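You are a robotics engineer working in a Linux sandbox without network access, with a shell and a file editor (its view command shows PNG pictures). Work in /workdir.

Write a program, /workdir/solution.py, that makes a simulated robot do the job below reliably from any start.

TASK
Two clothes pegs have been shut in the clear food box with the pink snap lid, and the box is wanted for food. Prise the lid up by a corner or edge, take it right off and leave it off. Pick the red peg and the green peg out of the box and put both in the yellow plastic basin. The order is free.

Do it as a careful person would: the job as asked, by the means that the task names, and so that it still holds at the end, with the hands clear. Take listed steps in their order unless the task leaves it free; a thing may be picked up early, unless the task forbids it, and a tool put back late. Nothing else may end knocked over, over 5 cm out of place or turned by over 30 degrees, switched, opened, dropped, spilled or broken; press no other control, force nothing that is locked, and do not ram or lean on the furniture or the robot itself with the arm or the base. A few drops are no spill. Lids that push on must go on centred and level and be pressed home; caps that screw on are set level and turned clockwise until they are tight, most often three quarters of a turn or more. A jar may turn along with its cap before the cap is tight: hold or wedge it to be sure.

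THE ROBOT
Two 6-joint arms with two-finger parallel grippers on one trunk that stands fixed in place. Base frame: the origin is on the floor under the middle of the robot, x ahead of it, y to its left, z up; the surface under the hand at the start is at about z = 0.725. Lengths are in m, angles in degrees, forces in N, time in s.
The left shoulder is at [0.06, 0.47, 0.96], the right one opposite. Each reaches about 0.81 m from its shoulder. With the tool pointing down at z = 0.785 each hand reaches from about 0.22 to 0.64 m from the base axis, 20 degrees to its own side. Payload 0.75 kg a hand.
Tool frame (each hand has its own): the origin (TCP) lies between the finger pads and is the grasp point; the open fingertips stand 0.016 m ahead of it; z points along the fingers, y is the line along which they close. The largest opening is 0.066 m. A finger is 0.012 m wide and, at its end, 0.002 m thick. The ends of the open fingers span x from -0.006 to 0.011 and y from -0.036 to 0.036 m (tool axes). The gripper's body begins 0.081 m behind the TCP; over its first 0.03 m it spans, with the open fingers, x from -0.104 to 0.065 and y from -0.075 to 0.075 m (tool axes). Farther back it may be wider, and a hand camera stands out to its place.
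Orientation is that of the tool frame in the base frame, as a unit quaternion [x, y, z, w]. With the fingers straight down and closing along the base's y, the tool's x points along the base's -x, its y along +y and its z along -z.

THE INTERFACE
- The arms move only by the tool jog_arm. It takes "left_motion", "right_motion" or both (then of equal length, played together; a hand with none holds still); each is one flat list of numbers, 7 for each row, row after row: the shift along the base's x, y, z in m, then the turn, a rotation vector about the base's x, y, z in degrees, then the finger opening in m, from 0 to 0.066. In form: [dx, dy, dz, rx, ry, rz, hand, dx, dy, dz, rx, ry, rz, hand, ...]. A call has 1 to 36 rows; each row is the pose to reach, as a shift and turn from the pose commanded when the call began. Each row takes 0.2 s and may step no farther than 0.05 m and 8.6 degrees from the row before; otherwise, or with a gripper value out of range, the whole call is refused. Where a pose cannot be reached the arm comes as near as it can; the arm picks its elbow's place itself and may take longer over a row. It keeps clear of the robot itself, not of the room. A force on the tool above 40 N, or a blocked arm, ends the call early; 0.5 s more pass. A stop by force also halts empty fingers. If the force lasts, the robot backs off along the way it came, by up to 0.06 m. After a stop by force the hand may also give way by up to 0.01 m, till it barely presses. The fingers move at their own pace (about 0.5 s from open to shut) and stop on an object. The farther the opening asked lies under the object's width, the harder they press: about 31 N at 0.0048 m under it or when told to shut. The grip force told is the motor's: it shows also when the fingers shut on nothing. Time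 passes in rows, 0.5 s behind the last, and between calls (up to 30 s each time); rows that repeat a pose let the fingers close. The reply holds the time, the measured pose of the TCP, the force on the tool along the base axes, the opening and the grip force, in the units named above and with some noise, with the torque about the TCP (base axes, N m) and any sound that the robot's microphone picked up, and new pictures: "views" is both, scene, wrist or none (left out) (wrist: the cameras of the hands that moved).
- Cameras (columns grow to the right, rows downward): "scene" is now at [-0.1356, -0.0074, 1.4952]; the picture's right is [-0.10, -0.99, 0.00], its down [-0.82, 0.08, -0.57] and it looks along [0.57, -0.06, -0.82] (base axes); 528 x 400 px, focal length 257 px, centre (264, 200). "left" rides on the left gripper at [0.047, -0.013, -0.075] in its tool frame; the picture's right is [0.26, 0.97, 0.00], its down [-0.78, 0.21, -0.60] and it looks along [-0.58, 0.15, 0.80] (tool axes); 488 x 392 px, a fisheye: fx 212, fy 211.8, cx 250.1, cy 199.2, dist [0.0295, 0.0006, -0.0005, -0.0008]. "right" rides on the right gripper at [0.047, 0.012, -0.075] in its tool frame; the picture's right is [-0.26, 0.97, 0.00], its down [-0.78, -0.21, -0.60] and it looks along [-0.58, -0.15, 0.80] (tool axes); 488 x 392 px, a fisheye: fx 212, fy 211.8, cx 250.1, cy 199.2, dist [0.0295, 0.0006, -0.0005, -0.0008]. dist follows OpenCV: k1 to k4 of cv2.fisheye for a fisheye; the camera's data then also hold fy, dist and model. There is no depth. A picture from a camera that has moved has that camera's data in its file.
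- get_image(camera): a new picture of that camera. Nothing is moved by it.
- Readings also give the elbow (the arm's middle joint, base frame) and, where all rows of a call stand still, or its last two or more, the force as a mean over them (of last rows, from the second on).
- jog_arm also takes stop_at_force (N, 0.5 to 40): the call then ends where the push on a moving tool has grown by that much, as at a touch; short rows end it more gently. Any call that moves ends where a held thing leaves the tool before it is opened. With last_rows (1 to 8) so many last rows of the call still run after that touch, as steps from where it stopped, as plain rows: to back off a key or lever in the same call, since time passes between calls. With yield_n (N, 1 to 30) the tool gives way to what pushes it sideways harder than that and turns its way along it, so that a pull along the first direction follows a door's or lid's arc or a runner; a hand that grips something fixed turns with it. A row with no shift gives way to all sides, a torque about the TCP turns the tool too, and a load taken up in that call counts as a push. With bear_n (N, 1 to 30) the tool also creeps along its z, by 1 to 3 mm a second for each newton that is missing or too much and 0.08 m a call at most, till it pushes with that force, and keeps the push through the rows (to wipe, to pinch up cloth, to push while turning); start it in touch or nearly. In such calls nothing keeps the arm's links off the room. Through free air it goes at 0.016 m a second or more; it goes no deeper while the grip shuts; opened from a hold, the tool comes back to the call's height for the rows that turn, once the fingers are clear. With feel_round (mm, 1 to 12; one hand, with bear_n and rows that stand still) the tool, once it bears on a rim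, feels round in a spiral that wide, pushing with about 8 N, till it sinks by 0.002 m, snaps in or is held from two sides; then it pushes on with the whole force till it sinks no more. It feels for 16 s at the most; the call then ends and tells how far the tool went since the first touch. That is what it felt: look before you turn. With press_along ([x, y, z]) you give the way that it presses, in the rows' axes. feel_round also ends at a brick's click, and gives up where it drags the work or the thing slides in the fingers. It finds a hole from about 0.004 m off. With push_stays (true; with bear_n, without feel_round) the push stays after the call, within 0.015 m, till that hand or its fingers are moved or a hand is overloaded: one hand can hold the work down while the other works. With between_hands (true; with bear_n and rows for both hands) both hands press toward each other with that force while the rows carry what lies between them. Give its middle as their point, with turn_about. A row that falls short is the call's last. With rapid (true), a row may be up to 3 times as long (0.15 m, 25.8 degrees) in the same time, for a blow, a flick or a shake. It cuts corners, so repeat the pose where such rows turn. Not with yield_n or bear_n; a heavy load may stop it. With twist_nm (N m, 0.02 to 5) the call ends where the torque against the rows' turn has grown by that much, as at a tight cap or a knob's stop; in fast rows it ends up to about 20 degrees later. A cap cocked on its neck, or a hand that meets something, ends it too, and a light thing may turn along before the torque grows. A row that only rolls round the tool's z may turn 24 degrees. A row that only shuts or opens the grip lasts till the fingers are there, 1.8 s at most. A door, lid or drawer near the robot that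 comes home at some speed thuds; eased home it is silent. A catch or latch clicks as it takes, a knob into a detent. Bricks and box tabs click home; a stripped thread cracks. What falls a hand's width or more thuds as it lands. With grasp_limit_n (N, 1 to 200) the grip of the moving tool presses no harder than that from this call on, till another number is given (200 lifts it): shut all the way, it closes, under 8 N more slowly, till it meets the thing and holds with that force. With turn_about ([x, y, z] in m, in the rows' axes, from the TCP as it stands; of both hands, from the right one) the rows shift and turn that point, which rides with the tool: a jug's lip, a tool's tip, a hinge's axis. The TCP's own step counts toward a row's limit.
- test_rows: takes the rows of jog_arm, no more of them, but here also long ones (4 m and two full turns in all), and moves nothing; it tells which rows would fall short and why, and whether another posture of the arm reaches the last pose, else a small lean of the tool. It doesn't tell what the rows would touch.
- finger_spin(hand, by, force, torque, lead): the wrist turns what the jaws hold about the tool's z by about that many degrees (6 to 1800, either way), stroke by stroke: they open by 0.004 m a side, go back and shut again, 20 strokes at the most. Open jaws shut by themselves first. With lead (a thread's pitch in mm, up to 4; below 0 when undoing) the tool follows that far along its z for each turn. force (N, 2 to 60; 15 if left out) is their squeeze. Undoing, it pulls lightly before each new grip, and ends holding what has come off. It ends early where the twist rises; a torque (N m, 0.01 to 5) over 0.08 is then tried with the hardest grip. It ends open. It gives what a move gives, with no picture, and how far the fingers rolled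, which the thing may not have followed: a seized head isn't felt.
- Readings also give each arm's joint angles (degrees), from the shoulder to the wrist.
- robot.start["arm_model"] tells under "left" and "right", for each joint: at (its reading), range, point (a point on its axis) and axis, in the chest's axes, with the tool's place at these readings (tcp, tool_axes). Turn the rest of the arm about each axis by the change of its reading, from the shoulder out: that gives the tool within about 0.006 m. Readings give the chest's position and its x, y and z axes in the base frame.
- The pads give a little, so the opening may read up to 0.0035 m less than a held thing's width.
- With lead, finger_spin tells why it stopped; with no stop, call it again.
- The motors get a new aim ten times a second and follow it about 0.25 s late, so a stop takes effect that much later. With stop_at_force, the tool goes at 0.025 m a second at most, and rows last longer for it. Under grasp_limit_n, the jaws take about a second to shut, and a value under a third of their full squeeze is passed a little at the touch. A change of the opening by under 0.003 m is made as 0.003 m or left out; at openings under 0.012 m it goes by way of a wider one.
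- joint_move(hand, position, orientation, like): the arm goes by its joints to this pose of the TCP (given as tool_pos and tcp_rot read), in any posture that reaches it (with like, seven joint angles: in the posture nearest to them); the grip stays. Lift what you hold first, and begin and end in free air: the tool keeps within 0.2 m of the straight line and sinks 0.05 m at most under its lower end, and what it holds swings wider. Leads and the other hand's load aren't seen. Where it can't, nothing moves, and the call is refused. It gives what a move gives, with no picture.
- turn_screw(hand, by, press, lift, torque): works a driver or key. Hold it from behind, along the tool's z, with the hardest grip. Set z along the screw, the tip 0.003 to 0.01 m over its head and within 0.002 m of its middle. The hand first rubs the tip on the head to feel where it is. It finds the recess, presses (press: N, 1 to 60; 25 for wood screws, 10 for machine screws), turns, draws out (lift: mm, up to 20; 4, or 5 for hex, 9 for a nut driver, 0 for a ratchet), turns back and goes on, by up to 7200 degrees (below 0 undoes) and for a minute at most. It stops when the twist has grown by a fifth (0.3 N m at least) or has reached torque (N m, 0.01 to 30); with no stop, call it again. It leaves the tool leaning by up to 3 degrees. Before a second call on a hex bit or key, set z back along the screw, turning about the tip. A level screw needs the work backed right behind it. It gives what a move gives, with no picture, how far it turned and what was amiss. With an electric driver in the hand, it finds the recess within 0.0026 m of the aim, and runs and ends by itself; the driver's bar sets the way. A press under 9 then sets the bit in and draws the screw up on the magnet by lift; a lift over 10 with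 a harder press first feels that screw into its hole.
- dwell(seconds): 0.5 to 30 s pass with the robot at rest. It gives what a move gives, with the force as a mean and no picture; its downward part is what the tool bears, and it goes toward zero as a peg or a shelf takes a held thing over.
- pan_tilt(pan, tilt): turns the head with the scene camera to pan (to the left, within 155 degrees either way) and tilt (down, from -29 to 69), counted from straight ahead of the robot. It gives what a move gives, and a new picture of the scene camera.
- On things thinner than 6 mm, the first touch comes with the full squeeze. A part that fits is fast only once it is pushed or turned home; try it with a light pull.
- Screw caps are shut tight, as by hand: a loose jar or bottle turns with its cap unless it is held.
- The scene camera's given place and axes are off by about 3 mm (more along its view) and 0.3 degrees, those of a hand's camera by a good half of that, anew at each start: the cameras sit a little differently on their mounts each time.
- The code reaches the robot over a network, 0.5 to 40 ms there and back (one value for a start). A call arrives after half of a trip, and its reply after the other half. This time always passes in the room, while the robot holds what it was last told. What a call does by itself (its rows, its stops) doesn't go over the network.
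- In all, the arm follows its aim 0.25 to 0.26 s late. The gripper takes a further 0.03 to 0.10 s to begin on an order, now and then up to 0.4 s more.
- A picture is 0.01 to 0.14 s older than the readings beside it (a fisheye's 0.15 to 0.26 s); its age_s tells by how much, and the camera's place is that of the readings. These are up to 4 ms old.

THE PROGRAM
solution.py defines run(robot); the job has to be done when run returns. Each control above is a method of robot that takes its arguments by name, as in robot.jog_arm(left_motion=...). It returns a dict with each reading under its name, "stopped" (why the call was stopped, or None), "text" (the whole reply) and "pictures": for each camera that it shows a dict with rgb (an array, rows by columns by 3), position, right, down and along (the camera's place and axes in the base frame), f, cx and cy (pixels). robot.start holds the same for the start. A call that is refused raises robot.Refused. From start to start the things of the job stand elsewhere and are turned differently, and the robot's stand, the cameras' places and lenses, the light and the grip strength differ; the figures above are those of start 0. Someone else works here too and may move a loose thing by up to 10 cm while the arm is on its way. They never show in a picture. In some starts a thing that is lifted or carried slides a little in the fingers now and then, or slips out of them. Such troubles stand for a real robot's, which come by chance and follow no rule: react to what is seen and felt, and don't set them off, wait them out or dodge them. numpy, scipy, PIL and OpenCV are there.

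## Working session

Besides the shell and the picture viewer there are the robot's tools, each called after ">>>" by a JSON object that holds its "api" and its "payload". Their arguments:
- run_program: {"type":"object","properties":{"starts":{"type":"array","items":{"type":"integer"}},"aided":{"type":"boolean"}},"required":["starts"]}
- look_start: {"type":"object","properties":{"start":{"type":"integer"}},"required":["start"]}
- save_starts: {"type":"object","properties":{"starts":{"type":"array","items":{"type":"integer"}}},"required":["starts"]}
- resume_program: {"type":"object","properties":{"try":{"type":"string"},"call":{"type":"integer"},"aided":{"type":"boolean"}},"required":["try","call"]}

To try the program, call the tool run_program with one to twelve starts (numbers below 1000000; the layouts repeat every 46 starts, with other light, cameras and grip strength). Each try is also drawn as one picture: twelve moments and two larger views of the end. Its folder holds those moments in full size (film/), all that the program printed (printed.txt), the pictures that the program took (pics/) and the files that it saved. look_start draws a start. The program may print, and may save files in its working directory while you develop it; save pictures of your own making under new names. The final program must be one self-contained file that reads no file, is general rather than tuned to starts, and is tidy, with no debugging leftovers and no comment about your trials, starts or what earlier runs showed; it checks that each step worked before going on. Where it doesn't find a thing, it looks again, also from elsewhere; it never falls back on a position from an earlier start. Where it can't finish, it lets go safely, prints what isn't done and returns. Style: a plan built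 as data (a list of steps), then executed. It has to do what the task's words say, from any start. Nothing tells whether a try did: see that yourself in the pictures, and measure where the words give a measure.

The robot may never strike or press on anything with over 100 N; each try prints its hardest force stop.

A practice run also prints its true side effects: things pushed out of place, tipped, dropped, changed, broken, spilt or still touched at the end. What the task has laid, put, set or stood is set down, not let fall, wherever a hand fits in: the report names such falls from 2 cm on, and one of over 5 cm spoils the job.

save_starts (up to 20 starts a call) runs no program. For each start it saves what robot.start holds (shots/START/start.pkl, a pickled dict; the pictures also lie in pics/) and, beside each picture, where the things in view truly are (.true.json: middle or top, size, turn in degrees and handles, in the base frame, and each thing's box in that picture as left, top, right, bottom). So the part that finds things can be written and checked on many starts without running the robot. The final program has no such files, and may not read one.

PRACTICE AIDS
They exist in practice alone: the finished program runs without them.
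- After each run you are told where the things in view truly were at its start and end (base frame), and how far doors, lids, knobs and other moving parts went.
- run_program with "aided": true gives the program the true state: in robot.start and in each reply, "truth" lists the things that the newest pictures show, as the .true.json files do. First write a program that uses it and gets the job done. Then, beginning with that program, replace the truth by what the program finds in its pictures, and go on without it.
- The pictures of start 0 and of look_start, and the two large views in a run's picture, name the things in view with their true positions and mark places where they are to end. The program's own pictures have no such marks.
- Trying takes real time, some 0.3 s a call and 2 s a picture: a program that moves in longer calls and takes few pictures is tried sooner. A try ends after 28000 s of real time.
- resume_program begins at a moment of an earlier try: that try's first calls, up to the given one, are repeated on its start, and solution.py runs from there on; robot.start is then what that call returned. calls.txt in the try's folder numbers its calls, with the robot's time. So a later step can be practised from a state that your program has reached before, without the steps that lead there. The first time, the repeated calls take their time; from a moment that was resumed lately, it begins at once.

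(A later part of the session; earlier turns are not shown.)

```bash
cd /workdir && ls . dev runs | head -120 && sed -n 1,420p dev/main.py
```

```text
.:
dev
pics
runs
shots
solution.py
start0

dev:
cam.py
col.py
e1.py
e10.py
e11.py
e12.py
e13.py
e2.py
e3.py
e4.py
e5.py
e6.py
e7.py
e8.py
e9.py
f1.py
f2.py
f3.py
f4.py
f5.py
fing.py
kin0.py
last.sh
lib0.py
m0.png
m1.png
m2.png
m3.png
main.py
main_v1.py
mk.sh
mk2.sh
mk3.sh
mont.py
o.png
o2.png
ov.py
pr.sh
show.py
summ.py
t1.py
t10.py
t11.py
t12.py
t13.py
t14.py
t15.py
t16.py
t17.py
t18.py
t2.py
t3.py
t4.py
t5.py
t6.py
t7.py
t8.py
t9.py
tips.py
tri.py
vis0.py
wrap.py
x0.py

runs:
004_start1
005_start0
006_start0
007_start0
008_start0
009_start0
010_start0
011_start0
012_start0
013_start0
014_start0
015_start0
016_start0
017_start0
018_start0
019_start0
020_start0
020_start6
021_start0
022_start0
023_start0
023_start7
024_start0
025_start0
026_start0
026_start1
026_start2
026_start3
026_start4
026_start5
027_start1
028_start1
029_start1
030_start1
031_start46
031_start47
031_start48
031_start49
031_start93
031_start94
"""Prise the lid off the food box and put the two clothes pegs in the basin.

The head camera tells roughly where things are.  Each contact is then aimed
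with the camera of the hand that makes it, by fitting the outline of a model
of the thing, so that the errors of that arm's readings cancel out.
Lengths are in metres, angles in degrees, forces in newtons.
"""

from collections import namedtuple

import cv2
import numpy as np
from scipy.ndimage import distance_transform_edt, map_coordinates
from scipy.optimize import least_squares
from scipy.spatial.transform import Rotation


class Setback(Exception):
    """A step did not work out; it may be tried again."""


# ------------------------------------------------------------------ geometry

UP = np.array([0.0, 0.0, 1.0])
LEVEL = np.eye(3)
STILL = np.zeros(6)  # a move is a shift followed by a rotation vector


def unit(vector):
    return np.asarray(vector, float) / np.linalg.norm(vector)


def turn(rotvec):
    return Rotation.from_rotvec(np.radians(rotvec)).as_matrix()


def rotvec_of(rotation):
    return np.degrees(Rotation.from_matrix(rotation).as_rotvec())


def bearing(vector):
    return np.degrees(np.arctan2(vector[1], vector[0]))


def elevation(vector):
    return np.degrees(np.arctan2(vector[2], np.hypot(vector[0], vector[1])))


def apart(a, b):
    """Distance on the table plane."""
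    return np.hypot(a[0] - b[0], a[1] - b[1])


def frame(z, near_x):
    z = unit(z)
    x = unit(near_x - z * (near_x @ z))
    return np.c_[x, np.cross(z, x), z]


def aim(heading, pitch, roll=0):
    """Tool orientation with the fingers `pitch` below the horizon; at roll 0 the camera is under them."""
    return turn(heading * UP) @ turn([0, 90 + pitch, 0]) @ turn(roll * UP)


class Pose(namedtuple("Pose", "position rotation")):
    def at(self, points):
        """Points of this frame in the base frame."""
        return self.position + np.asarray(points) @ self.rotation.T

    def local(self, points):
        return (np.asarray(points) - self.position) @ self.rotation

    def carry(self, pose):
        """A pose of this frame in the base frame."""
        return Pose(self.at(pose.position), self.rotation @ pose.rotation)

    def inverse(self):
        return Pose(self.local(np.zeros(3)), self.rotation.T)

    def moved(self, move):
        return Pose(self.position + move[:3], turn(move[3:]) @ self.rotation)

    def move_to(self, other):
        return np.r_[other.position - self.position, rotvec_of(other.rotation @ self.rotation.T)]

    @property
    def heading(self):
        return bearing(self.rotation[:, 0])

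    def levelled(self):
        return Pose(self.position, turn(self.heading * UP))


# -------------------------------------------------------------------- things

TABLE_Z = 0.725
BOX_FLOOR_Z = TABLE_Z + 0.039
LID_Z = TABLE_Z + 0.091
BASIN_DEPTH = 0.047
BASIN_RIM_Z = TABLE_Z + 0.051
PEG_HEIGHT = 0.010


def ring(half_x, half_y, z, power=2):
    """A superellipse: a circle, or with a higher power a rounded rectangle."""
    angles = np.linspace(0, 2 * np.pi, 48, endpoint=False)
    c, s = np.cos(angles), np.sin(angles)
    radius = (np.abs(c) ** power + np.abs(s) ** power) ** (-1 / power)
    return np.c_[half_x * radius * c, half_y * radius * s, np.full(len(c), z)]


def prism(corners, height):
    return np.array([(x, y, z) for x, y in corners for z in (-height / 2, height / 2)])


# A shape is a union of convex bodies.  `tint` picks its pixels from log(R/G) and log(B/G),
# `contrast` weighs R, G and B so that it stands out, and `headings` are the ways its
# x axis may lie against the long axis of its silhouette.
Shape = namedtuple("Shape", "name bodies tint contrast headings")

LID = Shape(
    "lid",
    [np.vstack([ring(0.0568, 0.0789, -0.0047, 5), ring(0.0573, 0.0794, 0.0034, 5),
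                ring(0.0566, 0.0787, 0.0046, 5)])],
    lambda red, blue: (red > 0.1) & (red + blue > 0.25) & (blue > 0.17 * red),
    (1, -2, 1), (-90,))
BASIN = Shape(
    "basin",
    [np.vstack([ring(0.07, 0.07, -0.001), ring(0.07, 0.07, -0.004), ring(0.044, 0.044, -0.05)])],
    lambda red, blue: (blue < -0.55) & (red > 0) & (red < 0.08 - 0.28 * blue),
    (0.5, 0.5, -1), (0,))
PEG_BODIES = [  # the nose points along x
    prism([(0.031, 0.0043), (0.031, -0.0043), (-0.002, -0.0066), (-0.002, 0.0066)], PEG_HEIGHT),
    prism([(-0.031, 0.0112), (-0.031, 0.0078), (-0.002, 0), (0.002, 0), (0, 0.0065)], PEG_HEIGHT),
    prism([(-0.031, -0.0112), (-0.031, -0.0078), (-0.002, 0), (0.002, 0), (0, -0.0065)], PEG_HEIGHT)]
PEGS = {
    "red": Shape("red peg", PEG_BODIES,
                 lambda red, blue: (red > 0.58) & (blue < 0.15 * red) & (blue > -0.5 * red),
                 (1, -1.3, 0.3), (0, 180)),
    "green": Shape("green peg", PEG_BODIES,
                   lambda red, blue: (red < -0.2) & (blue < 0.4 * red),
                   (-1, 1, 0), (0, 180))}


# -------------------------------------------------------------------- vision

# Corners of one finger in the tool frame, with its pad at y = 0.
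FINGER = np.array([
    (0.0085, 0, 0.016), (-0.001, 0, 0.016), (0.0085, 0.002, 0.016), (0.022, 0, -0.04),
    (-0.015, 0, -0.06), (0.028, 0, -0.058), (0.022, 0.018, -0.035), (-0.015, 0.018, -0.035),
    (0.028, 0.03, -0.058), (0.028, 0.03, -0.045)])


def disc(radius):
    return cv2.getStructuringElement(cv2.MORPH_ELLIPSE, (2 * radius + 1, 2 * radius + 1))


def white_balance(rgb):
    """Channel gains that make the bright surfaces of a picture grey."""
    pixels = rgb.reshape(-1, 3).astype(float) + 1
    bright = pixels[pixels[:, 1] >= np.percentile(pixels[:, 1], 70)]
    return np.median(bright[:, 1:2] / bright, axis=0)


class Picture:
    def __init__(self, data, gains):
        self.origin = np.array(data["position"])
        self.axes = np.c_[data["right"], data["down"], data["along"]]
        self.focal = np.array([data["f"], data.get("fy", data["f"])])
        self.centre = np.array([data["cx"], data["cy"]]) - 0.5
        self.fisheye = [*data["dist"][::-1], 1] if data.get("model") == "fisheye" else None
        self.rgb = (data["rgb"] * gains).astype(np.float32)
        smooth = cv2.GaussianBlur(self.rgb, (0, 0), 0.8) + 5
        self.red, self.blue = (np.log(smooth[..., k] / smooth[..., 1]) for k in (0, 2))
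        self.brightness = smooth.max(axis=2)
        rows, columns = np.indices(self.red.shape)
        self.hidden = np.ones(self.red.shape, bool)
        self.hidden[4:-4, 4:-4] = False
        if self.fisheye:
            self.hidden |= np.hypot(columns - self.centre[0], rows - self.centre[1]) > 238

    def project(self, points):
        local = (np.atleast_2d(points) - self.origin) @ self.axes
        off_axis = np.hypot(local[:, 0], local[:, 1]) + 1e-12
        angle = np.arctan2(off_axis, local[:, 2])
        radius = angle * np.polyval(self.fisheye, angle ** 2) if self.fisheye else np.tan(angle)
        return self.centre + self.focal * local[:, :2] * (radius / off_axis)[:, None]

    def rays(self, pixels):
        flat = (np.atleast_2d(pixels) - self.centre) / self.focal
        radius = np.hypot(flat[:, 0], flat[:, 1]) + 1e-12
        angle = np.arctan(radius)
        for _ in range(8 if self.fisheye else 0):
            angle = radius / np.polyval(self.fisheye, angle ** 2)
        return np.c_[flat * (np.sin(angle) / radius)[:, None], np.cos(angle)] @ self.axes.T

    def on_level(self, pixels, z):
        """Where the rays of these pixels come down to the height z."""
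        rays = self.rays(pixels)
        return self.origin + rays * ((z - self.origin[2]) / np.minimum(rays[:, 2], -0.05))[:, None]

    def silhouette(self, bodies):
        mask = np.zeros(self.red.shape, np.uint8)
        for points in bodies:
            cv2.fillConvexPoly(mask, cv2.convexHull(self.project(points).round().astype(np.int32)), 1)
        return mask

    def hide_fingers(self, tool, opening):
        blend = np.linspace(0, 1, 6)[:, None, None, None]
        finger = (FINGER[:, None] * blend + FINGER[None] * (1 - blend)).reshape(-1, 3) + [0, opening / 2, 0]
        mask = self.silhouette([tool.at(finger * [1, side, 1]) for side in (-1, 1)])
        self.hidden |= cv2.dilate(mask, disc(5)) > 0

    def blobs(self, shape, least=6):
        """Connected patches of the shape's colour, as masks, the largest first."""
        mask = (shape.tint(self.red, self.blue) & (self.brightness > 35)).astype(np.uint8)
        count, labels = cv2.connectedComponents(cv2.morphologyEx(mask, cv2.MORPH_CLOSE, disc(2)))
        sizes = np.bincount(labels[mask > 0], minlength=count)
        return [labels == k for k in np.argsort(-sizes)[:8] if k and sizes[k] >= least]

    def outline(self, shape, blob):
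        """Points on the free edge of a blob, to a fraction of a pixel."""
        contours = cv2.findContours(blob.astype(np.uint8), cv2.RETR_EXTERNAL, cv2.CHAIN_APPROX_NONE)[0]
        contour = max(contours, key=len)[:, 0]
        tangent = np.roll(contour, -3, axis=0) - np.roll(contour, 3, axis=0)
        normal = tangent[:, ::-1] * [-1, 1] / (np.linalg.norm(tangent, axis=1, keepdims=True) + 1e-9)
        offsets = np.arange(-3.5, 3.6, 0.25)
        probes = contour[:, None] + normal[:, None] * offsets[None, :, None]
        profile = map_coordinates(self.rgb @ np.float32(shape.contrast), [probes[..., 1], probes[..., 0]],
                                  order=1, mode="nearest")
        inner, outer = profile[:, :10].mean(axis=1), profile[:, -5:].mean(axis=1)
        share = np.clip((profile - outer[:, None]) / np.maximum(inner - outer, 1)[:, None], 0, 1)
        edge = contour + normal * (offsets[0] + 0.25 * (share.sum(axis=1) - 0.5))[:, None]
        return edge[(inner - outer > 15) & ~self.hidden[contour[:, 1], contour[:, 0]]]


def angle_outside(origin, rays, body):
    """How far each ray passes outside a convex body, in radians (negative inside)."""
    corners = body - origin
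    corners /= np.linalg.norm(corners, axis=1, keepdims=True)
    view = frame(corners.mean(axis=0), np.array([0.3, 0.5, 0.8]))
    flat = corners @ view
    hull = corners[cv2.convexHull(np.float32(1000 * flat[:, :2] / flat[:, 2:]), returnPoints=False)[:, 0]]
    normals = np.cross(hull, np.roll(hull, -1, axis=0))
    normals /= np.linalg.norm(normals, axis=1, keepdims=True) + 1e-12
    return (rays @ (normals * -np.sign(normals @ view[:, 2])[:, None]).T).max(axis=1)


def fit_outline(picture, shape, edge, guess, spread):
    """The pose near `guess` (by `spread`: millimetres and degrees) whose outline follows `edge`."""
    rays = picture.rays(edge)

    def posed(change):
        return Pose(guess.position + change[:3] / 1000, turn(change[3:]) @ guess.rotation)

    def misfit(change, tolerance):
        pose = posed(change)
        gaps = np.min([angle_outside(picture.origin, rays, pose.at(body)) for body in shape.bodies], axis=0)
        gaps = (gaps * picture.focal[0] + 0.3) / tolerance
        return np.r_[0.5 * tolerance * np.sign(gaps) * np.sqrt(np.log1p(gaps ** 2)), change / spread]

    change = np.zeros(6)
    for tolerance in (20, 4, 1):
        change = least_squares(misfit, change, args=(tolerance,), max_nfev=20, ftol=1e-4).x
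    return posed(change)


def blob_poses(picture, shape, blob, z):
    """Level poses at the height z that lie along a blob."""
    points = picture.on_level(np.argwhere(blob)[:, ::-1], z)
    middle = points.mean(axis=0)
    long_axis = np.linalg.eigh(np.cov((points - middle)[:, :2].T))[1][:, 1]
    heading = bearing(long_axis) % 180
    return [Pose(middle, turn((heading + offset) * UP)) for offset in shape.headings]


def find(picture, shape, guess, spread, within):
    """The pose of the shape if the picture shows it within that distance of the guess, else None."""
    best, best_match = None, 0.6
    shown = ~picture.hidden
    expected = picture.silhouette([guess.at(body) for body in shape.bodies]) > 0
    blobs = picture.blobs(shape, least=max(6, (expected & shown).sum() // 12))
    for blob in blobs[:4]:
        edge = picture.outline(shape, blob)
        if len(edge) < 20:
            continue
        guesses = [guess] if (blob & expected).any() else []
        guesses += [pose for pose in blob_poses(picture, shape, blob, guess.position[2])
                    if apart(pose.position, guess.position) < within]
        for start in guesses:
            pose = fit_outline(picture, shape, edge, start, np.array(spread, float))
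            model = picture.silhouette([pose.at(body) for body in shape.bodies]) > 0
            seen = blob | (model & np.any(blobs, axis=0))
            match = (model & seen & shown).sum() / max(((model | seen) & shown).sum(), 1)
            if match > best_match and np.linalg.norm(pose.position - guess.position) < within:
                best, best_match = pose, match
            if best_match > 0.9:
                return best
    return best


class TableMap:
    """How far each place within the arms' reach is from anything that is not bare table."""

    CELL = 0.005

    def __init__(self, picture, beside):
        xs, ys = np.arange(0.15, 0.9, self.CELL), np.arange(-0.7, 1.0, self.CELL)
        self.corner = np.array([xs[0], ys[0]])
        self.points = np.stack(np.broadcast_arrays(xs[:, None], ys[None], TABLE_Z), axis=-1)
        pixels = picture.project(self.points.reshape(-1, 3)).T[::-1]
        look = np.stack([map_coordinates(layer, pixels, order=1, cval=9).reshape(len(xs), len(ys))
                         for layer in (picture.red, picture.blue, np.log(picture.brightness))], axis=-1)
        distance = np.linalg.norm(self.points[..., :2] - beside[:2], axis=-1)
        around = (distance > 0.17) & (distance < 0.26) & (self.points[..., 0] > beside[0] - 0.1)
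        odd = look - np.median(look[around], axis=0)
        bare = (np.abs(odd[..., :2]) < [0.07, 0.1]).all(axis=-1) & (odd[..., 2] > -0.3) & (odd[..., 2] < 0.5)
        labels = cv2.connectedComponents(cv2.morphologyEx(bare.astype(np.uint8), cv2.MORPH_OPEN, disc(1)))[1]
        table = bare & (np.bincount(labels[around], minlength=labels.max() + 1) > 30)[labels]
        self.room = distance_transform_edt(np.pad(table, 1))[1:-1, 1:-1] * self.CELL

    def room_at(self, points):
        cells = (np.atleast_2d(points)[:, :2] - self.corner) / self.CELL
        return map_coordinates(self.room, cells.T, order=1)


# ---------------------------------------------------------------------- arms

TIP = np.array([0.003, 0.0, 0.016])  # midway between the fingertips, in the tool frame
CLEAR_Z = LID_Z + 0.13  # at this height a hand in any orientation clears the things of the job


class Chain:
    """Joint model of one arm: turret, shoulder, elbow and a roll-pitch-roll wrist."""

    JOINTS = [0, 1, 3, 4, 5, 6]
    STIFFNESS = np.array([250, 180, 330, 400, 400, 400])  # N m per radian
    # By friction the first three joints trail their commands: so far turning back, so far turning on.
    PLAY = np.array([[-0.15, -2.25, -0.65], [0.15, -0.2, 0.05]])

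    def __init__(self, start, side):
        model = start["arm_model"][side]
        chest = Pose(np.array(start["chest position"]), np.array(start["chest axes"]).T)
        self.zero, self.limits = (np.array(model[key])[self.JOINTS] for key in ("at", "range"))
        self.points = chest.at(np.array(model["point"])[self.JOINTS])
        self.axes = [unit(chest.rotation @ model["axis"][k]) for k in self.JOINTS]
        self.tool = Pose(chest.at(model["tcp"]), turn(rotvec_of(chest.rotation @ np.array(model["tool_axes"]).T)))
        self.shoulder, elbow, wrist = self.points[[1, 2, 4]]
        self.upper, self.fore = elbow - self.shoulder, wrist - elbow
        self.hand_length = np.linalg.norm(self.tool.position - wrist)

    def displacement(self, angles):
        moved = Pose(np.zeros(3), LEVEL)
        for angle, zero, point, axis in zip(angles, self.zero, self.points, self.axes):
            spin = turn((angle - zero) * axis)
            moved = Pose(moved.at(point - spin @ point), moved.rotation @ spin)
        return moved

    def pose(self, angles):
        return self.displacement(angles).carry(self.tool)

    def arm_angles(self, tool):
        """Angles of the first three joints, which bring the wrist to its place."""
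        span = tool.at([0, 0, -self.hand_length]) - self.shoulder
        length, upper, fore = (np.linalg.norm(v) for v in (span, self.upper, self.fore))
        lift, dip = (np.degrees(np.arccos(np.clip((a * a + length * length - b * b) / (2 * a * length), -1, 1)))
                     for a, b in ((upper, fore), (fore, upper)))
        return self.zero[:3] + [(bearing(span) - bearing(self.upper + self.fore)) * self.axes[0][2],
                                elevation(self.upper) - elevation(span) - lift,
                                lift + dip - elevation(self.upper) + elevation(self.fore)]

    def posture(self, tool):
        """Joint angles for a tool pose, or None if it lies near a limit or a singularity."""
        length = np.linalg.norm(tool.at([0, 0, -self.hand_length]) - self.shoulder)
        if not 0.15 < length < np.linalg.norm(self.upper) + np.linalg.norm(self.fore) - 0.012:
            return None
        arm = self.arm_angles(tool)
        straight, carried = self.pose([*arm, 0, 0, 0]).rotation, self.displacement(arm).rotation
        forearm = frame(straight[:, 2], carried @ self.axes[2])
        wrist = forearm.T @ tool.rotation @ straight.T @ forearm
        angles = np.r_[arm, np.degrees([
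            np.arctan2(wrist[0, 2], -wrist[1, 2]) * np.sign(carried @ self.axes[3] @ forearm[:, 2]),
            np.arccos(np.clip(wrist[2, 2], -1, 1)),
            np.arctan2(wrist[2, 0], wrist[2, 1]) * np.sign(self.axes[5] @ self.tool.rotation[:, 2])])]
        margin = np.minimum(angles - self.limits[:, 0], self.limits[:, 1] - angles)
        return angles if (margin > [5, 2, 5, 8, 5, 15]).all() and angles[4] > 15 else None

    def swung(self, tool, change):
        """Where a tool pose goes when the first three joints turn by so much."""
        angles = self.arm_angles(tool)
        return self.displacement(angles + change).carry(self.displacement(angles).inverse().carry(tool))

    def lead(self, angles, force):
        """The move by which the command must lead the soft arm to push with its fingertips."""
        now = self.pose(angles)
        levers = np.array([self.pose(angles + nudge).at(TIP) - now.at(TIP) for nudge in 0.01 * np.eye(6)])
        return now.move_to(self.pose(angles + np.degrees(levers @ force / np.radians(0.01) / self.STIFFNESS)))


def tool_pose(point, rotation, tip=TIP):
    return Pose(np.asarray(point) - rotation @ tip, rotation)


class Arm:
    def __init__(self, job, side):
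        self.job, self.side = job, side
        self.chain = Chain(job.robot.start, side)
        self.opening = self.read("opening")
        self.play = Chain.PLAY.mean(axis=0)
        self.load = None
        outward = np.sign(self.chain.shoulder[1])
        self.rest = self.chain.shoulder + [0.26, 0.1 * outward, 0.03]

    def read(self, name):
        return self.job.reply[f"{self.side}_{name}"]

    @property
    def tool(self):
        return Pose(np.array(self.read("tool_pos")), Rotation.from_quat(self.read("tcp_rot")).as_matrix())
```

```bash
cd /workdir && sed -n 420,1010p dev/main.py
```

```text
    @property
    def tip(self):
        return self.tool.at(TIP)

    @property
    def angles(self):
        return np.array(self.read("joint angles"))[Chain.JOINTS]

    def can_reach(self, *tools):
        return all(self.chain.posture(tool) is not None for tool in tools)

    def command(self, control, aimed, **arguments):
        """Make a call that aims the first three joints at these angles, and note how far they trail."""
        self.job.call(control, **arguments)
        self.play = np.clip(aimed - self.chain.arm_angles(self.tool), *Chain.PLAY)

    def jog(self, move, pace=0.035, hold=0):
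        """Shift and turn the command, after taking up the play of the joints that have to reverse."""
        start, end = self.tool, self.tool.moved(move)
        change = self.chain.arm_angles(end) - self.chain.arm_angles(start)
        play = np.select([change < -0.12, change > 0.12], Chain.PLAY, self.play)
        first, last = (start.move_to(self.chain.swung(tool, play - self.play)) for tool in (start, end))
        count = int(min(32, 1 + max(np.linalg.norm(move[:3]) / pace, np.linalg.norm(move[3:]) / 7)))
        rows = [[*row, self.opening] for row in [*np.linspace(first, last, count + 1), *[last] * hold]]
        self.command("jog_arm", self.chain.arm_angles(end) + play, **{f"{self.side}_motion": np.ravel(rows).tolist()})

    def reach(self, tool, tries=1, near=0.0015, **style):
        """Command what is missing to the pose, again and again: the soft joints stop short of a command."""
        for _ in range(tries):
            self.jog(self.tool.move_to(tool), **style)
            if np.linalg.norm(tool.at(TIP) - self.tip) < near:
                break

    def slide(self, shift, **style):
        self.reach(Pose(self.tool.position + shift, self.tool.rotation), **style)

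    def press(self, force):
        """Push on what the fingertips touch; returns the move that ends the push."""
        lead = self.chain.lead(self.angles, force)
        self.jog(lead, pace=0.005)
        return -lead

    def sink(self, tool, overrun=0.012):
        """Lower the hand over a pose until it touches down; tells how far above the pose it stopped."""
        while self.tip[2] > tool.at(TIP)[2] - overrun:
            before = self.tip[2]
            self.reach(Pose(tool.position + (before - 0.005 - tool.at(TIP)[2]) * UP, tool.rotation))
            if before - self.tip[2] < 0.0015:
                break
        return self.tip[2] - tool.at(TIP)[2]

    def overhead(self, tool):
        """A pose at the clear height over this one, drawn in as far as the arm's length asks."""
        inward = unit((self.chain.shoulder - tool.position) * [1, 1, 0])
        raised = tool.position + max(0, CLEAR_Z - tool.position[2]) * UP
        poses = [Pose(raised + draw * inward, tool.rotation) for draw in np.arange(0, 0.13, 0.02)]
        return next((pose for pose in poses if self.can_reach(pose)), poses[0])

    def travel(self, tool):
        """Go to a pose in free air by way of the clear height."""
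        if self.tool.position[2] < CLEAR_Z - 0.03:
            self.reach(self.overhead(self.tool))
        high = self.overhead(tool)
        posture = self.chain.posture(high)
        if posture is None:
            raise Setback(f"the {self.side} arm does not reach there")
        self.command("joint_move", posture[:3], hand=self.side, position=high.position.tolist(),
                     orientation=Rotation.from_matrix(high.rotation).as_quat().tolist(),
                     like=np.insert(posture, 2, 0).tolist())
        self.reach(tool, tries=2, near=0.008)

    def park(self):
        if apart(self.tool.position, self.rest) > 0.05:
            self.travel(Pose(self.rest, aim(0, 90)))

    def grip(self, opening):
        self.opening = opening
        self.jog(STILL, hold=2)

    def holds(self, least, most):
        return self.opening == 0 and least < self.read("opening") < most

    def upright(self, point, headings, most_lean):
        """The most upright orientation with one of these headings in which the fingertips reach a point."""
        across = unit(np.cross(point - self.chain.shoulder, UP))
        for lean in range(0, most_lean + 1, 3):
            for heading in headings:
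                rotation = turn(lean * across) @ aim(heading, 90)
                if self.can_reach(*(tool_pose(point + rise * UP - back * rotation[:, 2], rotation)
                                    for rise, back in ((-0.02, 0), (0.02, 0.1)))):
                    return rotation
        return None

    def look(self):
        self.jog(STILL)
        picture = self.job.picture("get_image", self.side, camera=self.side)
        picture.hide_fingers(self.tool, self.read("opening"))
        return picture


# ----------------------------------------------------------------------- job

HEAD_VIEWS = [(8, 52), (-20, 48), (30, 48), (0, 64)]  # pan and tilt
HEAD_SPREAD = (30, 30, 4, 3, 3, 15)  # how far off a guess may be, in millimetres and degrees
HAND_SPREAD = (30, 30, 30, 6, 6, 10)
CLOSE_SPREAD = (8, 8, 8, 2, 2, 4)
PEG_SPREAD = (30, 30, 30, 1.5, 1.5, 30)


class Job:
    """The robot, its last readings and what is known of the things."""

    def __init__(self, robot):
        self.robot, self.reply = robot, robot.start
        self.gains = {name: white_balance(data["rgb"]) for name, data in robot.start["pictures"].items()}
        self.arms = self.left, self.right = Arm(self, "left"), Arm(self, "right")
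        self.sounds = []
        self.box = self.lid = self.basin = self.table = None
        self.lid_state = "shut"
        self.squeeze = 18
        self.nudged = 0
        self.pegs = {}

    def call(self, control, **arguments):
        try:
            self.reply = getattr(self.robot, control)(**arguments)
        except self.robot.Refused as refusal:
            raise Setback(f"{control} was refused: {refusal}") from None
        self.sounds.append(str(self.reply.get("heard", "")))
        if self.reply["stopped"]:
            raise Setback(self.reply["stopped"])

    def heard(self, sound):
        return any(sound in heard for heard in self.sounds)

    def picture(self, control, name, **arguments):
        return Picture(getattr(self.robot, control)(**arguments)["pictures"][name], self.gains[name])

    def head_views(self):
        for arm in self.arms:
            arm.park()
        for pan, tilt in HEAD_VIEWS:
            yield self.picture("pan_tilt", "scene", pan=pan, tilt=tilt)


def survey(job):
    """Find the lid, the basin and the bare table with the head camera."""
    middle = np.array([0.5, 0.0, 0.0])
    lid = basin = None
    for picture in job.head_views():
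        basin = basin or find(picture, BASIN, Pose(middle + BASIN_RIM_Z * UP, LEVEL), HEAD_SPREAD, 0.6)
        if lid is None and job.lid_state != "off":
            lid = find(picture, LID, Pose(middle + LID_Z * UP, LEVEL), HEAD_SPREAD, 0.6)
            job.box = job.lid = lid.levelled() if lid else job.box
        if basin and (lid or job.lid_state == "off"):
            job.basin, job.table = basin, TableMap(picture, job.box.position)
            return
    raise Setback("the box and the basin are not both in sight")


# ------------------------------------------------------------------- the lid
# Places are given in the lid's frame, whose y axis runs along the box toward the left hand.

PRISE = aim(-64, 18, 225)  # the fingers part along the end wall, one of them up under the lid's rim
PRISE_TIP = np.array([0.0086, 0.0, 0.016])
PRISE_VIEW = (-0.01, 0.13, 0.07)
PRISE_PATH = [(0, 0.10, 0.005), (0, 0.09, -0.015), (0, 0.0755, -0.016)]
BLOCK_TIP = np.array([-0.001, 0.0, 0.016])
BLOCK_PATH = [(-0.02, -0.12, 0.09), (-0.01, -0.11, 0.035), (0, -0.09, -0.026), (0, -0.074, -0.027)]
PINCH = aim(-90, 10, 270)
PINCH_PATH = [(0, 0.10, 0.004), (0, 0.072, 0.004)]
LAY_PATH = [(0.06, 22), (0.04, 30), (0.022, 38), (0.012, 44)]  # height of the fingertips, pitch


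def see_lid(arm, expected, spread, within):
    lid = find(arm.look(), LID, expected, spread, within)
    if lid is None:
        raise Setback(f"the {arm.side} hand does not see the lid where it was")
    return lid


def prise_pose(lid, place):
    return tool_pose(lid.at(place), lid.rotation @ PRISE, PRISE_TIP)


def block_rotation(arm, lid):
    """An orientation in which the shut hand can back the far end wall of the box, or None."""
    radial = bearing(lid.at(BLOCK_PATH[-1]) - arm.chain.shoulder)
    for pitch in (40, 37, 34):
        for swing in (30, 20, 10, 0):
            rotation = aim(radial + swing, pitch)
            path = [*BLOCK_PATH, np.add(BLOCK_PATH[-1], (0, 0.004, 0))]
            if arm.can_reach(*(tool_pose(lid.at(place), rotation, BLOCK_TIP) for place in path)):
                return rotation
    return None


def touch_end_wall(arm, lid):
    """Bring the prising fingertips to the end wall just under the lid; tells where the lid then is."""
    for place in PRISE_PATH:
        lid = see_lid(arm, lid, HAND_SPREAD, 0.02)
        arm.reach(prise_pose(lid, place), tries=4, pace=0.012)
    return see_lid(arm, lid, HAND_SPREAD, 0.02)


def leave_end_wall(arm, lid):
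    arm.slide(0.03 * lid.rotation[:, 1], tries=2, near=0.008)
    arm.reach(prise_pose(lid, PRISE_VIEW), tries=2, near=0.008)


def nudge_box(job):
    """Push the box toward the right hand if that cannot get to it."""
    left, along = job.left, job.lid.rotation[:, 1]
    for distance in np.arange(0, 0.15, 0.004):
        if block_rotation(job.right, Pose(job.lid.position - distance * along, job.lid.rotation)) is not None:
            break
    else:
        raise Setback("the box is out of the right hand's reach")
    if distance == 0:
        return
    distance += 0.005
    job.nudged += distance
    left.opening = 0.008
    left.travel(prise_pose(job.lid, PRISE_VIEW))
    first = lid = touch_end_wall(left, see_lid(left, job.lid, HAND_SPREAD, 0.05))
    for _ in range(20):
        missing = distance - (first.position - lid.position) @ along
        if missing < 0.002:
            break
        steer = np.clip(0.001 * (lid.heading - first.heading), -0.015, 0.015)
        left.reach(prise_pose(lid, np.add(PRISE_PATH[-1], (steer, -min(missing, 0.012), 0))), tries=2, pace=0.004)
        lid = see_lid(left, lid, HAND_SPREAD, 0.03)
    leave_end_wall(left, lid)
    survey(job)


def prise_lid(job):
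    """Clamp the box endwise between the hands and spread the left fingers under the lid's rim."""
    left, right = job.arms
    if job.lid_state != "shut":
        return
    nudge_box(job)
    block = block_rotation(right, job.lid)
    if block is None:
        raise Setback("the box is out of the right hand's reach")
    left.opening, right.opening = 0.008, 0
    left.travel(prise_pose(job.lid, PRISE_VIEW))
    right.travel(tool_pose(job.lid.at(BLOCK_PATH[0]), block, BLOCK_TIP))
    lid, far_view = (see_lid(arm, job.lid, HAND_SPREAD, 0.05) for arm in job.arms)
    right.reach(tool_pose(far_view.at(BLOCK_PATH[1]), block, BLOCK_TIP), tries=2, near=0.005)
    far_view = see_lid(right, far_view, CLOSE_SPREAD, 0.02)
    for place in BLOCK_PATH[2:]:
        right.reach(tool_pose(far_view.at(place), block, BLOCK_TIP), tries=3, near=0.002, pace=0.015)
    lid = touch_end_wall(left, lid)

    push = job.squeeze * unit(lid.rotation[:, 1] * [1, 1, 0])
    leads = [arm.chain.lead(arm.angles, force) for arm, force in ((left, -push), (right, push))]

    def lead_both(sign):
        job.call("jog_arm", **{f"{arm.side}_motion": motion(sign * shift, sign * spin, arm.opening, 4, 0)
                               for arm, (shift, spin) in zip(job.arms, leads)})

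    job.sounds.clear()
    lead_both(1)
    left.grip(0.04)
    lead_both(-1)
    right.slide(-0.02 * far_view.rotation[:, 1], tries=2, near=0.008)
    leave_end_wall(left, lid)
    right.park()
    if not job.heard("pop"):
        job.squeeze = min(job.squeeze + 4, 26)
        raise Setback("the lid did not pop")
    job.lid, job.lid_state = lid, "loose"


def lay_poses(place):
    """Tool poses that lay a lid, held by its end, down on the table at a level pose."""
    return [tool_pose(place.at([0, 0.07, height]), place.rotation @ aim(-90, pitch, 270))
            for height, pitch in LAY_PATH]


def lid_place(job):
    """The nearest stretch of bare table that has room for the lid and the hand behind it."""
    footprint = np.vstack([ring(0.058, 0.08, 0, 5), [(0, y, 0) for y in np.arange(-0.06, 0.17, 0.02)]])
    places = [Pose(np.array([job.box.position[0] + x, job.box.position[1] + y, TABLE_Z]), turn(heading * UP))
              for x in np.arange(-0.14, 0.15, 0.02) for y in np.arange(0.16, 0.45, 0.02) for heading in (0, 25)]

    def cost(place):
        room = min(job.table.room_at(place.at(footprint)).min(), 0.03)
        return apart(place.position, job.box.position) + 0.002 * place.heading - 10 * room

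    for place in sorted(places, key=cost):
        if job.left.can_reach(*lay_poses(place)):
            return place
    raise Setback("there is no place for the lid")


def lay_lid(job, place):
    """Set the lid's far end on the table, then ease the grip and tip the hand out from under it."""
    left = job.left
    first, *rest = lay_poses(place)
    left.reach(Pose(first.position + max(0.05, left.tip[2] - first.at(TIP)[2]) * UP, first.rotation), pace=0.025)
    left.reach(first, tries=3, near=0.003, pace=0.012)
    left.grip(0.016)
    left.load = None
    for pose in rest:
        left.reach(pose, pace=0.006)
    left.grip(0.026)
    left.slide(0.03 * place.rotation[:, 1] + 0.006 * UP, pace=0.008)


def remove_lid(job):
    """Pinch the loosened lid by its end, lift it off and lay it on the table."""
    left = job.left
    prise_lid(job)
    if job.lid_state == "off":
        return
    view = prise_pose(job.lid, PRISE_VIEW)
    if np.linalg.norm(left.tip - view.at(TIP)) > 0.03:
        left.travel(view)
    lid = see_lid(left, job.lid, HAND_SPREAD, 0.05)
    job.box = lid.levelled()
    left.opening = 0.032
    job.sounds.clear()
    for spot, pace in zip(PINCH_PATH, (0.02, 0.006)):
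        left.reach(tool_pose(lid.at(spot), lid.rotation @ PINCH), tries=4, near=0.002, pace=pace)
    left.grip(0)
    if job.heard("click") or not left.holds(0.004, 0.016):
        job.lid_state = "shut" if job.heard("click") else "loose"
        left.grip(0.032)
        raise Setback("the fingers did not get the loose lid")
    left.load = "lid"
    if job.nudged > 0.015:
        back, job.nudged = (job.nudged - 0.005) * job.box.rotation[:, 1], 0
        left.slide(back, tries=2, near=0.005, pace=0.006)
        job.box = Pose(job.box.position + back, job.box.rotation)
    place = lid_place(job)
    left.slide(0.06 * UP, tries=2, near=0.01, pace=0.01)
    job.lid_state = "off"
    lay_lid(job, Pose(place.position + (lid.position[2] - LID_Z) * UP, place.rotation))


# ------------------------------------------------------------------ the pegs

PEG_OPENING = 0.024
EASY_LEAN, MOST_LEAN = 15, 39


def near_headings(heading):
    return [heading + change for change in (0, 30, -30, 60, -60, 90, -90)]


def hover(tool, height):
    return Pose(tool.at([0, 0, -height]), tool.rotation)


def peg_guess(job, colour):
    floor = job.box.position + (BOX_FLOOR_Z - LID_Z + PEG_HEIGHT / 2) * UP
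    return job.pegs.get(colour, Pose(floor, job.box.rotation))


def search_peg(job, colour):
    """Look for a peg's colour with the head camera and note the patch nearest to where it last was."""
    last = peg_guess(job, colour).position
    for picture in job.head_views():
        found = [blob_poses(picture, PEGS[colour], blob, TABLE_Z + 0.025)[0]
                 for blob in picture.blobs(PEGS[colour], least=3)]
        found = [peg for peg in found if apart(peg.position, last) < 0.45]
        if found:
            job.pegs[colour] = min(found, key=lambda peg: apart(peg.position, last))
            return
    raise Setback(f"the {colour} peg is not in sight")


def basin_floor(basin):
    return basin.at([0, 0, -BASIN_DEPTH])


def serves(arm, point):
    return arm.upright(point, near_headings(0), EASY_LEAN) is not None


def arm_for(job, peg):
    """An arm that gets to both peg and basin with ease, or else the one nearer to the peg."""
    arms = sorted(job.arms, key=lambda arm: apart(arm.chain.shoulder, peg.position))
    return next((arm for arm in arms if serves(arm, peg.position) and serves(arm, basin_floor(job.basin))), arms[0])


def grasp_pose(arm, peg, other):
    """Fingers across the peg between its spring and its nose, where they best clear the other peg."""
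    def clearance(offset):
        if other is None:
            return 0
        fingers = peg.at([(offset + x, y, 0) for x in (-0.009, 0, 0.009) for y in (-0.014, 0.014)])
        limbs = other.at([(x, side * (0.005 - min(x, 0) / 5), 0)
                          for x in np.linspace(-0.031, 0.031, 21) for side in (-1, 1)])
        return min(0.008, min(apart(finger, limb) for finger in fingers for limb in limbs))

    offset = max((0.006, 0.009, 0.012, 0.016), key=clearance)
    point = peg.levelled().at([offset, 0, -PEG_HEIGHT / 2])
    headings = sorted((peg.heading, peg.heading + 180), key=lambda h: -aim(h, 90)[:, 0] @ arm.tool.rotation[:, 0])
    rotation = arm.upright(point, headings, MOST_LEAN)
    if rotation is None:
        raise Setback(f"the {arm.side} hand does not reach the peg")
    return tool_pose(point, rotation)


def pick_peg(job, arm, colour):
    peg = peg_guess(job, colour)
    other_colour, = set(PEGS) - {colour}
    rotation = arm.upright(peg.position, near_headings((peg.heading + 90) % 180 - 90), MOST_LEAN)
    if rotation is None:
        raise Setback(f"the {arm.side} hand does not reach the peg")
    arm.opening = PEG_OPENING
    arm.travel(hover(tool_pose(peg.position, rotation), 0.11))
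    other = None
    for height, within in ((0.08, 0.2), (0.028, 0.02), (0.016, 0.012)):
        picture = arm.look()
        peg = find(picture, PEGS[colour], peg, PEG_SPREAD, within)
        if peg is None:
            job.lost = colour
            raise Setback(f"the {arm.side} hand does not see the {colour} peg where it was")
        job.pegs[colour] = peg
        other = find(picture, PEGS[other_colour], other or peg, PEG_SPREAD, 0.07) or other
        grasp = grasp_pose(arm, peg, other)
        arm.reach(hover(grasp, height), tries=2 if height > 0.05 else 5, near=0.0015, pace=0.015)
    if other:
        job.pegs[other_colour] = other
    short = arm.sink(grasp)
    arm.grip(0)
    if not arm.holds(0.004, 0.018):
        arm.grip(PEG_OPENING)
        raise Setback(f"the fingers did not get the {colour} peg")
    arm.load = colour
    floor = arm.tip[2]
    arm.reach(hover(arm.tool, 0.085), tries=2, near=0.01, pace=0.015)
    return floor


def release(arm, tool):
    """Lower what the hand holds until it touches down at about this pose, let go and draw back."""
    arm.reach(hover(tool, 0.022), tries=3, near=0.003, pace=0.015)
    arm.sink(tool, overrun=0.025)
    arm.grip(0.021)
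    arm.load = None
    touched = arm.tip
    arm.reach(hover(arm.tool, 0.02), pace=0.008)
    arm.reach(hover(arm.tool, 0.09), tries=2, near=0.015)
    return Pose(touched + PEG_HEIGHT / 2 * UP, turn((bearing(-tool.rotation[:, 0])) * UP))


def carry(arm, point, height):
    """Take the held peg over a point at a safe height; returns the pose for setting it down there."""
    rotation = arm.upright(point, near_headings(bearing(-arm.tool.rotation[:, 0])), MOST_LEAN + 9)
    if rotation is None:
        raise Setback(f"the {arm.side} hand does not reach the place for the peg")
    above = hover(tool_pose(point, rotation), height)
    safe = max(above.position[2], arm.tool.position[2], LID_Z + 0.04)
    if arm.tool.position[2] < safe - 0.02:
        arm.slide((safe - arm.tool.position[2]) * UP)
    arm.reach(Pose(np.r_[above.position[:2], safe], rotation), tries=2, near=0.01, pace=0.025)
    return tool_pose(point, rotation)


def put_on_table(job, arm):
    """Lay the held peg on bare table where both hands reach it."""
    points = job.table.points[::2, ::2].reshape(-1, 3)
    stretch = np.max([np.linalg.norm((points - other.chain.shoulder)[:, :2], axis=1) for other in job.arms], axis=0)
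    crowding = np.maximum(0.06 - job.table.room_at(points), 0)
    crowding += np.maximum(0.2 - np.linalg.norm((points - job.box.position)[:, :2], axis=1), 0)
    spot = points[np.argmin(np.maximum(stretch, 0.56) + 0.05 * stretch + 5 * crowding)]
    colour = arm.load
    job.pegs[colour] = release(arm, carry(arm, spot + 0.01 * UP, 0.1))


def in_basin(peg, basin):
    return peg is not None and apart(peg.position, basin_floor(basin)) < 0.045


def put_in_basin(job, arm):
    colour = arm.load
    basin = job.basin
    for _ in range(3):
        tool = carry(arm, basin_floor(basin), 0.14)
        aimed, basin = basin, find(arm.look(), BASIN, basin, HAND_SPREAD, 0.2)
        if basin is None:
            raise Setback(f"the {arm.side} hand does not see the basin")
        job.basin = basin
        if apart(aimed.position, basin.position) < 0.03:
            break
    side = 0.012 if colour == "green" else -0.012
    offset = side * tool.rotation[:, 1] * [1, 1, 0] - 0.008 * tool.rotation[:, 0] * [1, 1, 0]
    arm.reach(hover(tool_pose(basin_floor(basin) + offset, tool.rotation), 0.07), tries=2, near=0.005, pace=0.02)
    basin = find(arm.look(), BASIN, basin, CLOSE_SPREAD, 0.02)
    if basin is None:
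        raise Setback("the basin is not where it was")
    job.pegs[colour] = release(arm, tool_pose(basin_floor(basin) + offset, tool.rotation))
    picture = arm.look()
    peg = find(picture, PEGS[colour], job.pegs[colour], PEG_SPREAD, 0.1)
    if not in_basin(peg, find(picture, BASIN, basin, HAND_SPREAD, 0.15) or basin):
        raise Setback(f"the {colour} peg is not seen in the basin")


def move_peg(job, colour):
    """Take a peg to the basin, handing it on by way of the table if one arm cannot do it all."""
    for _ in range(3):
        arm = next((arm for arm in job.arms if arm.load == colour), None)
        if arm is None:
            arm = arm_for(job, peg_guess(job, colour))
            for idle in job.arms:
                if idle is not arm:
                    idle.park()
            pick_peg(job, arm, colour)
        nearest = min(job.arms, key=lambda arm: apart(arm.chain.shoulder, job.basin.position))
        if arm is nearest or serves(arm, basin_floor(job.basin)):
            put_in_basin(job, arm)
            return
        put_on_table(job, arm)
    raise Setback(f"the {colour} peg did not get to the basin")


# ------------------------------------------------------------------ the plan

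def clear_hands(job):
    for arm in job.arms:
        arm.park()


def regroup(job):
    """After a setback: draw the hands back the way they came and take a fresh look."""
    for arm in job.arms:
        if arm.load and not arm.holds(0.003, 0.02):
            arm.load = None
        if arm.tip[2] < LID_Z + 0.03:
            arm.reach(hover(arm.tool, 0.05), tries=2, near=0.015, pace=0.015)
    survey(job)
    if getattr(job, "lost", None):
        colour, job.lost = job.lost, None
        search_peg(job, colour)


Step = namedtuple("Step", "title action arguments tries")

PLAN = [
    Step("find the box and the basin", survey, (), 2),
    Step("prise the lid up", prise_lid, (), 6),
    Step("take the lid off", remove_lid, (), 5),
    Step("put the green peg in the basin", move_peg, ("green",), 6),
    Step("put the red peg in the basin", move_peg, ("red",), 6),
    Step("clear the hands", clear_hands, (), 2),
]


def carry_out(job, step):
    for attempt in range(step.tries):
        try:
            if attempt:
                regroup(job)
            step.action(job, *step.arguments)
            return True
        except Setback as setback:
            print(f"{step.title}: {setback}")
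    return False


def run(robot):
    job = Job(robot)
    for index, step in enumerate(PLAN):
        if not carry_out(job, step):
            print("Not done:", "; ".join(step.title for step in PLAN[index:]))
            return
    print("Done: the lid is off and both pegs are in the basin.")
```

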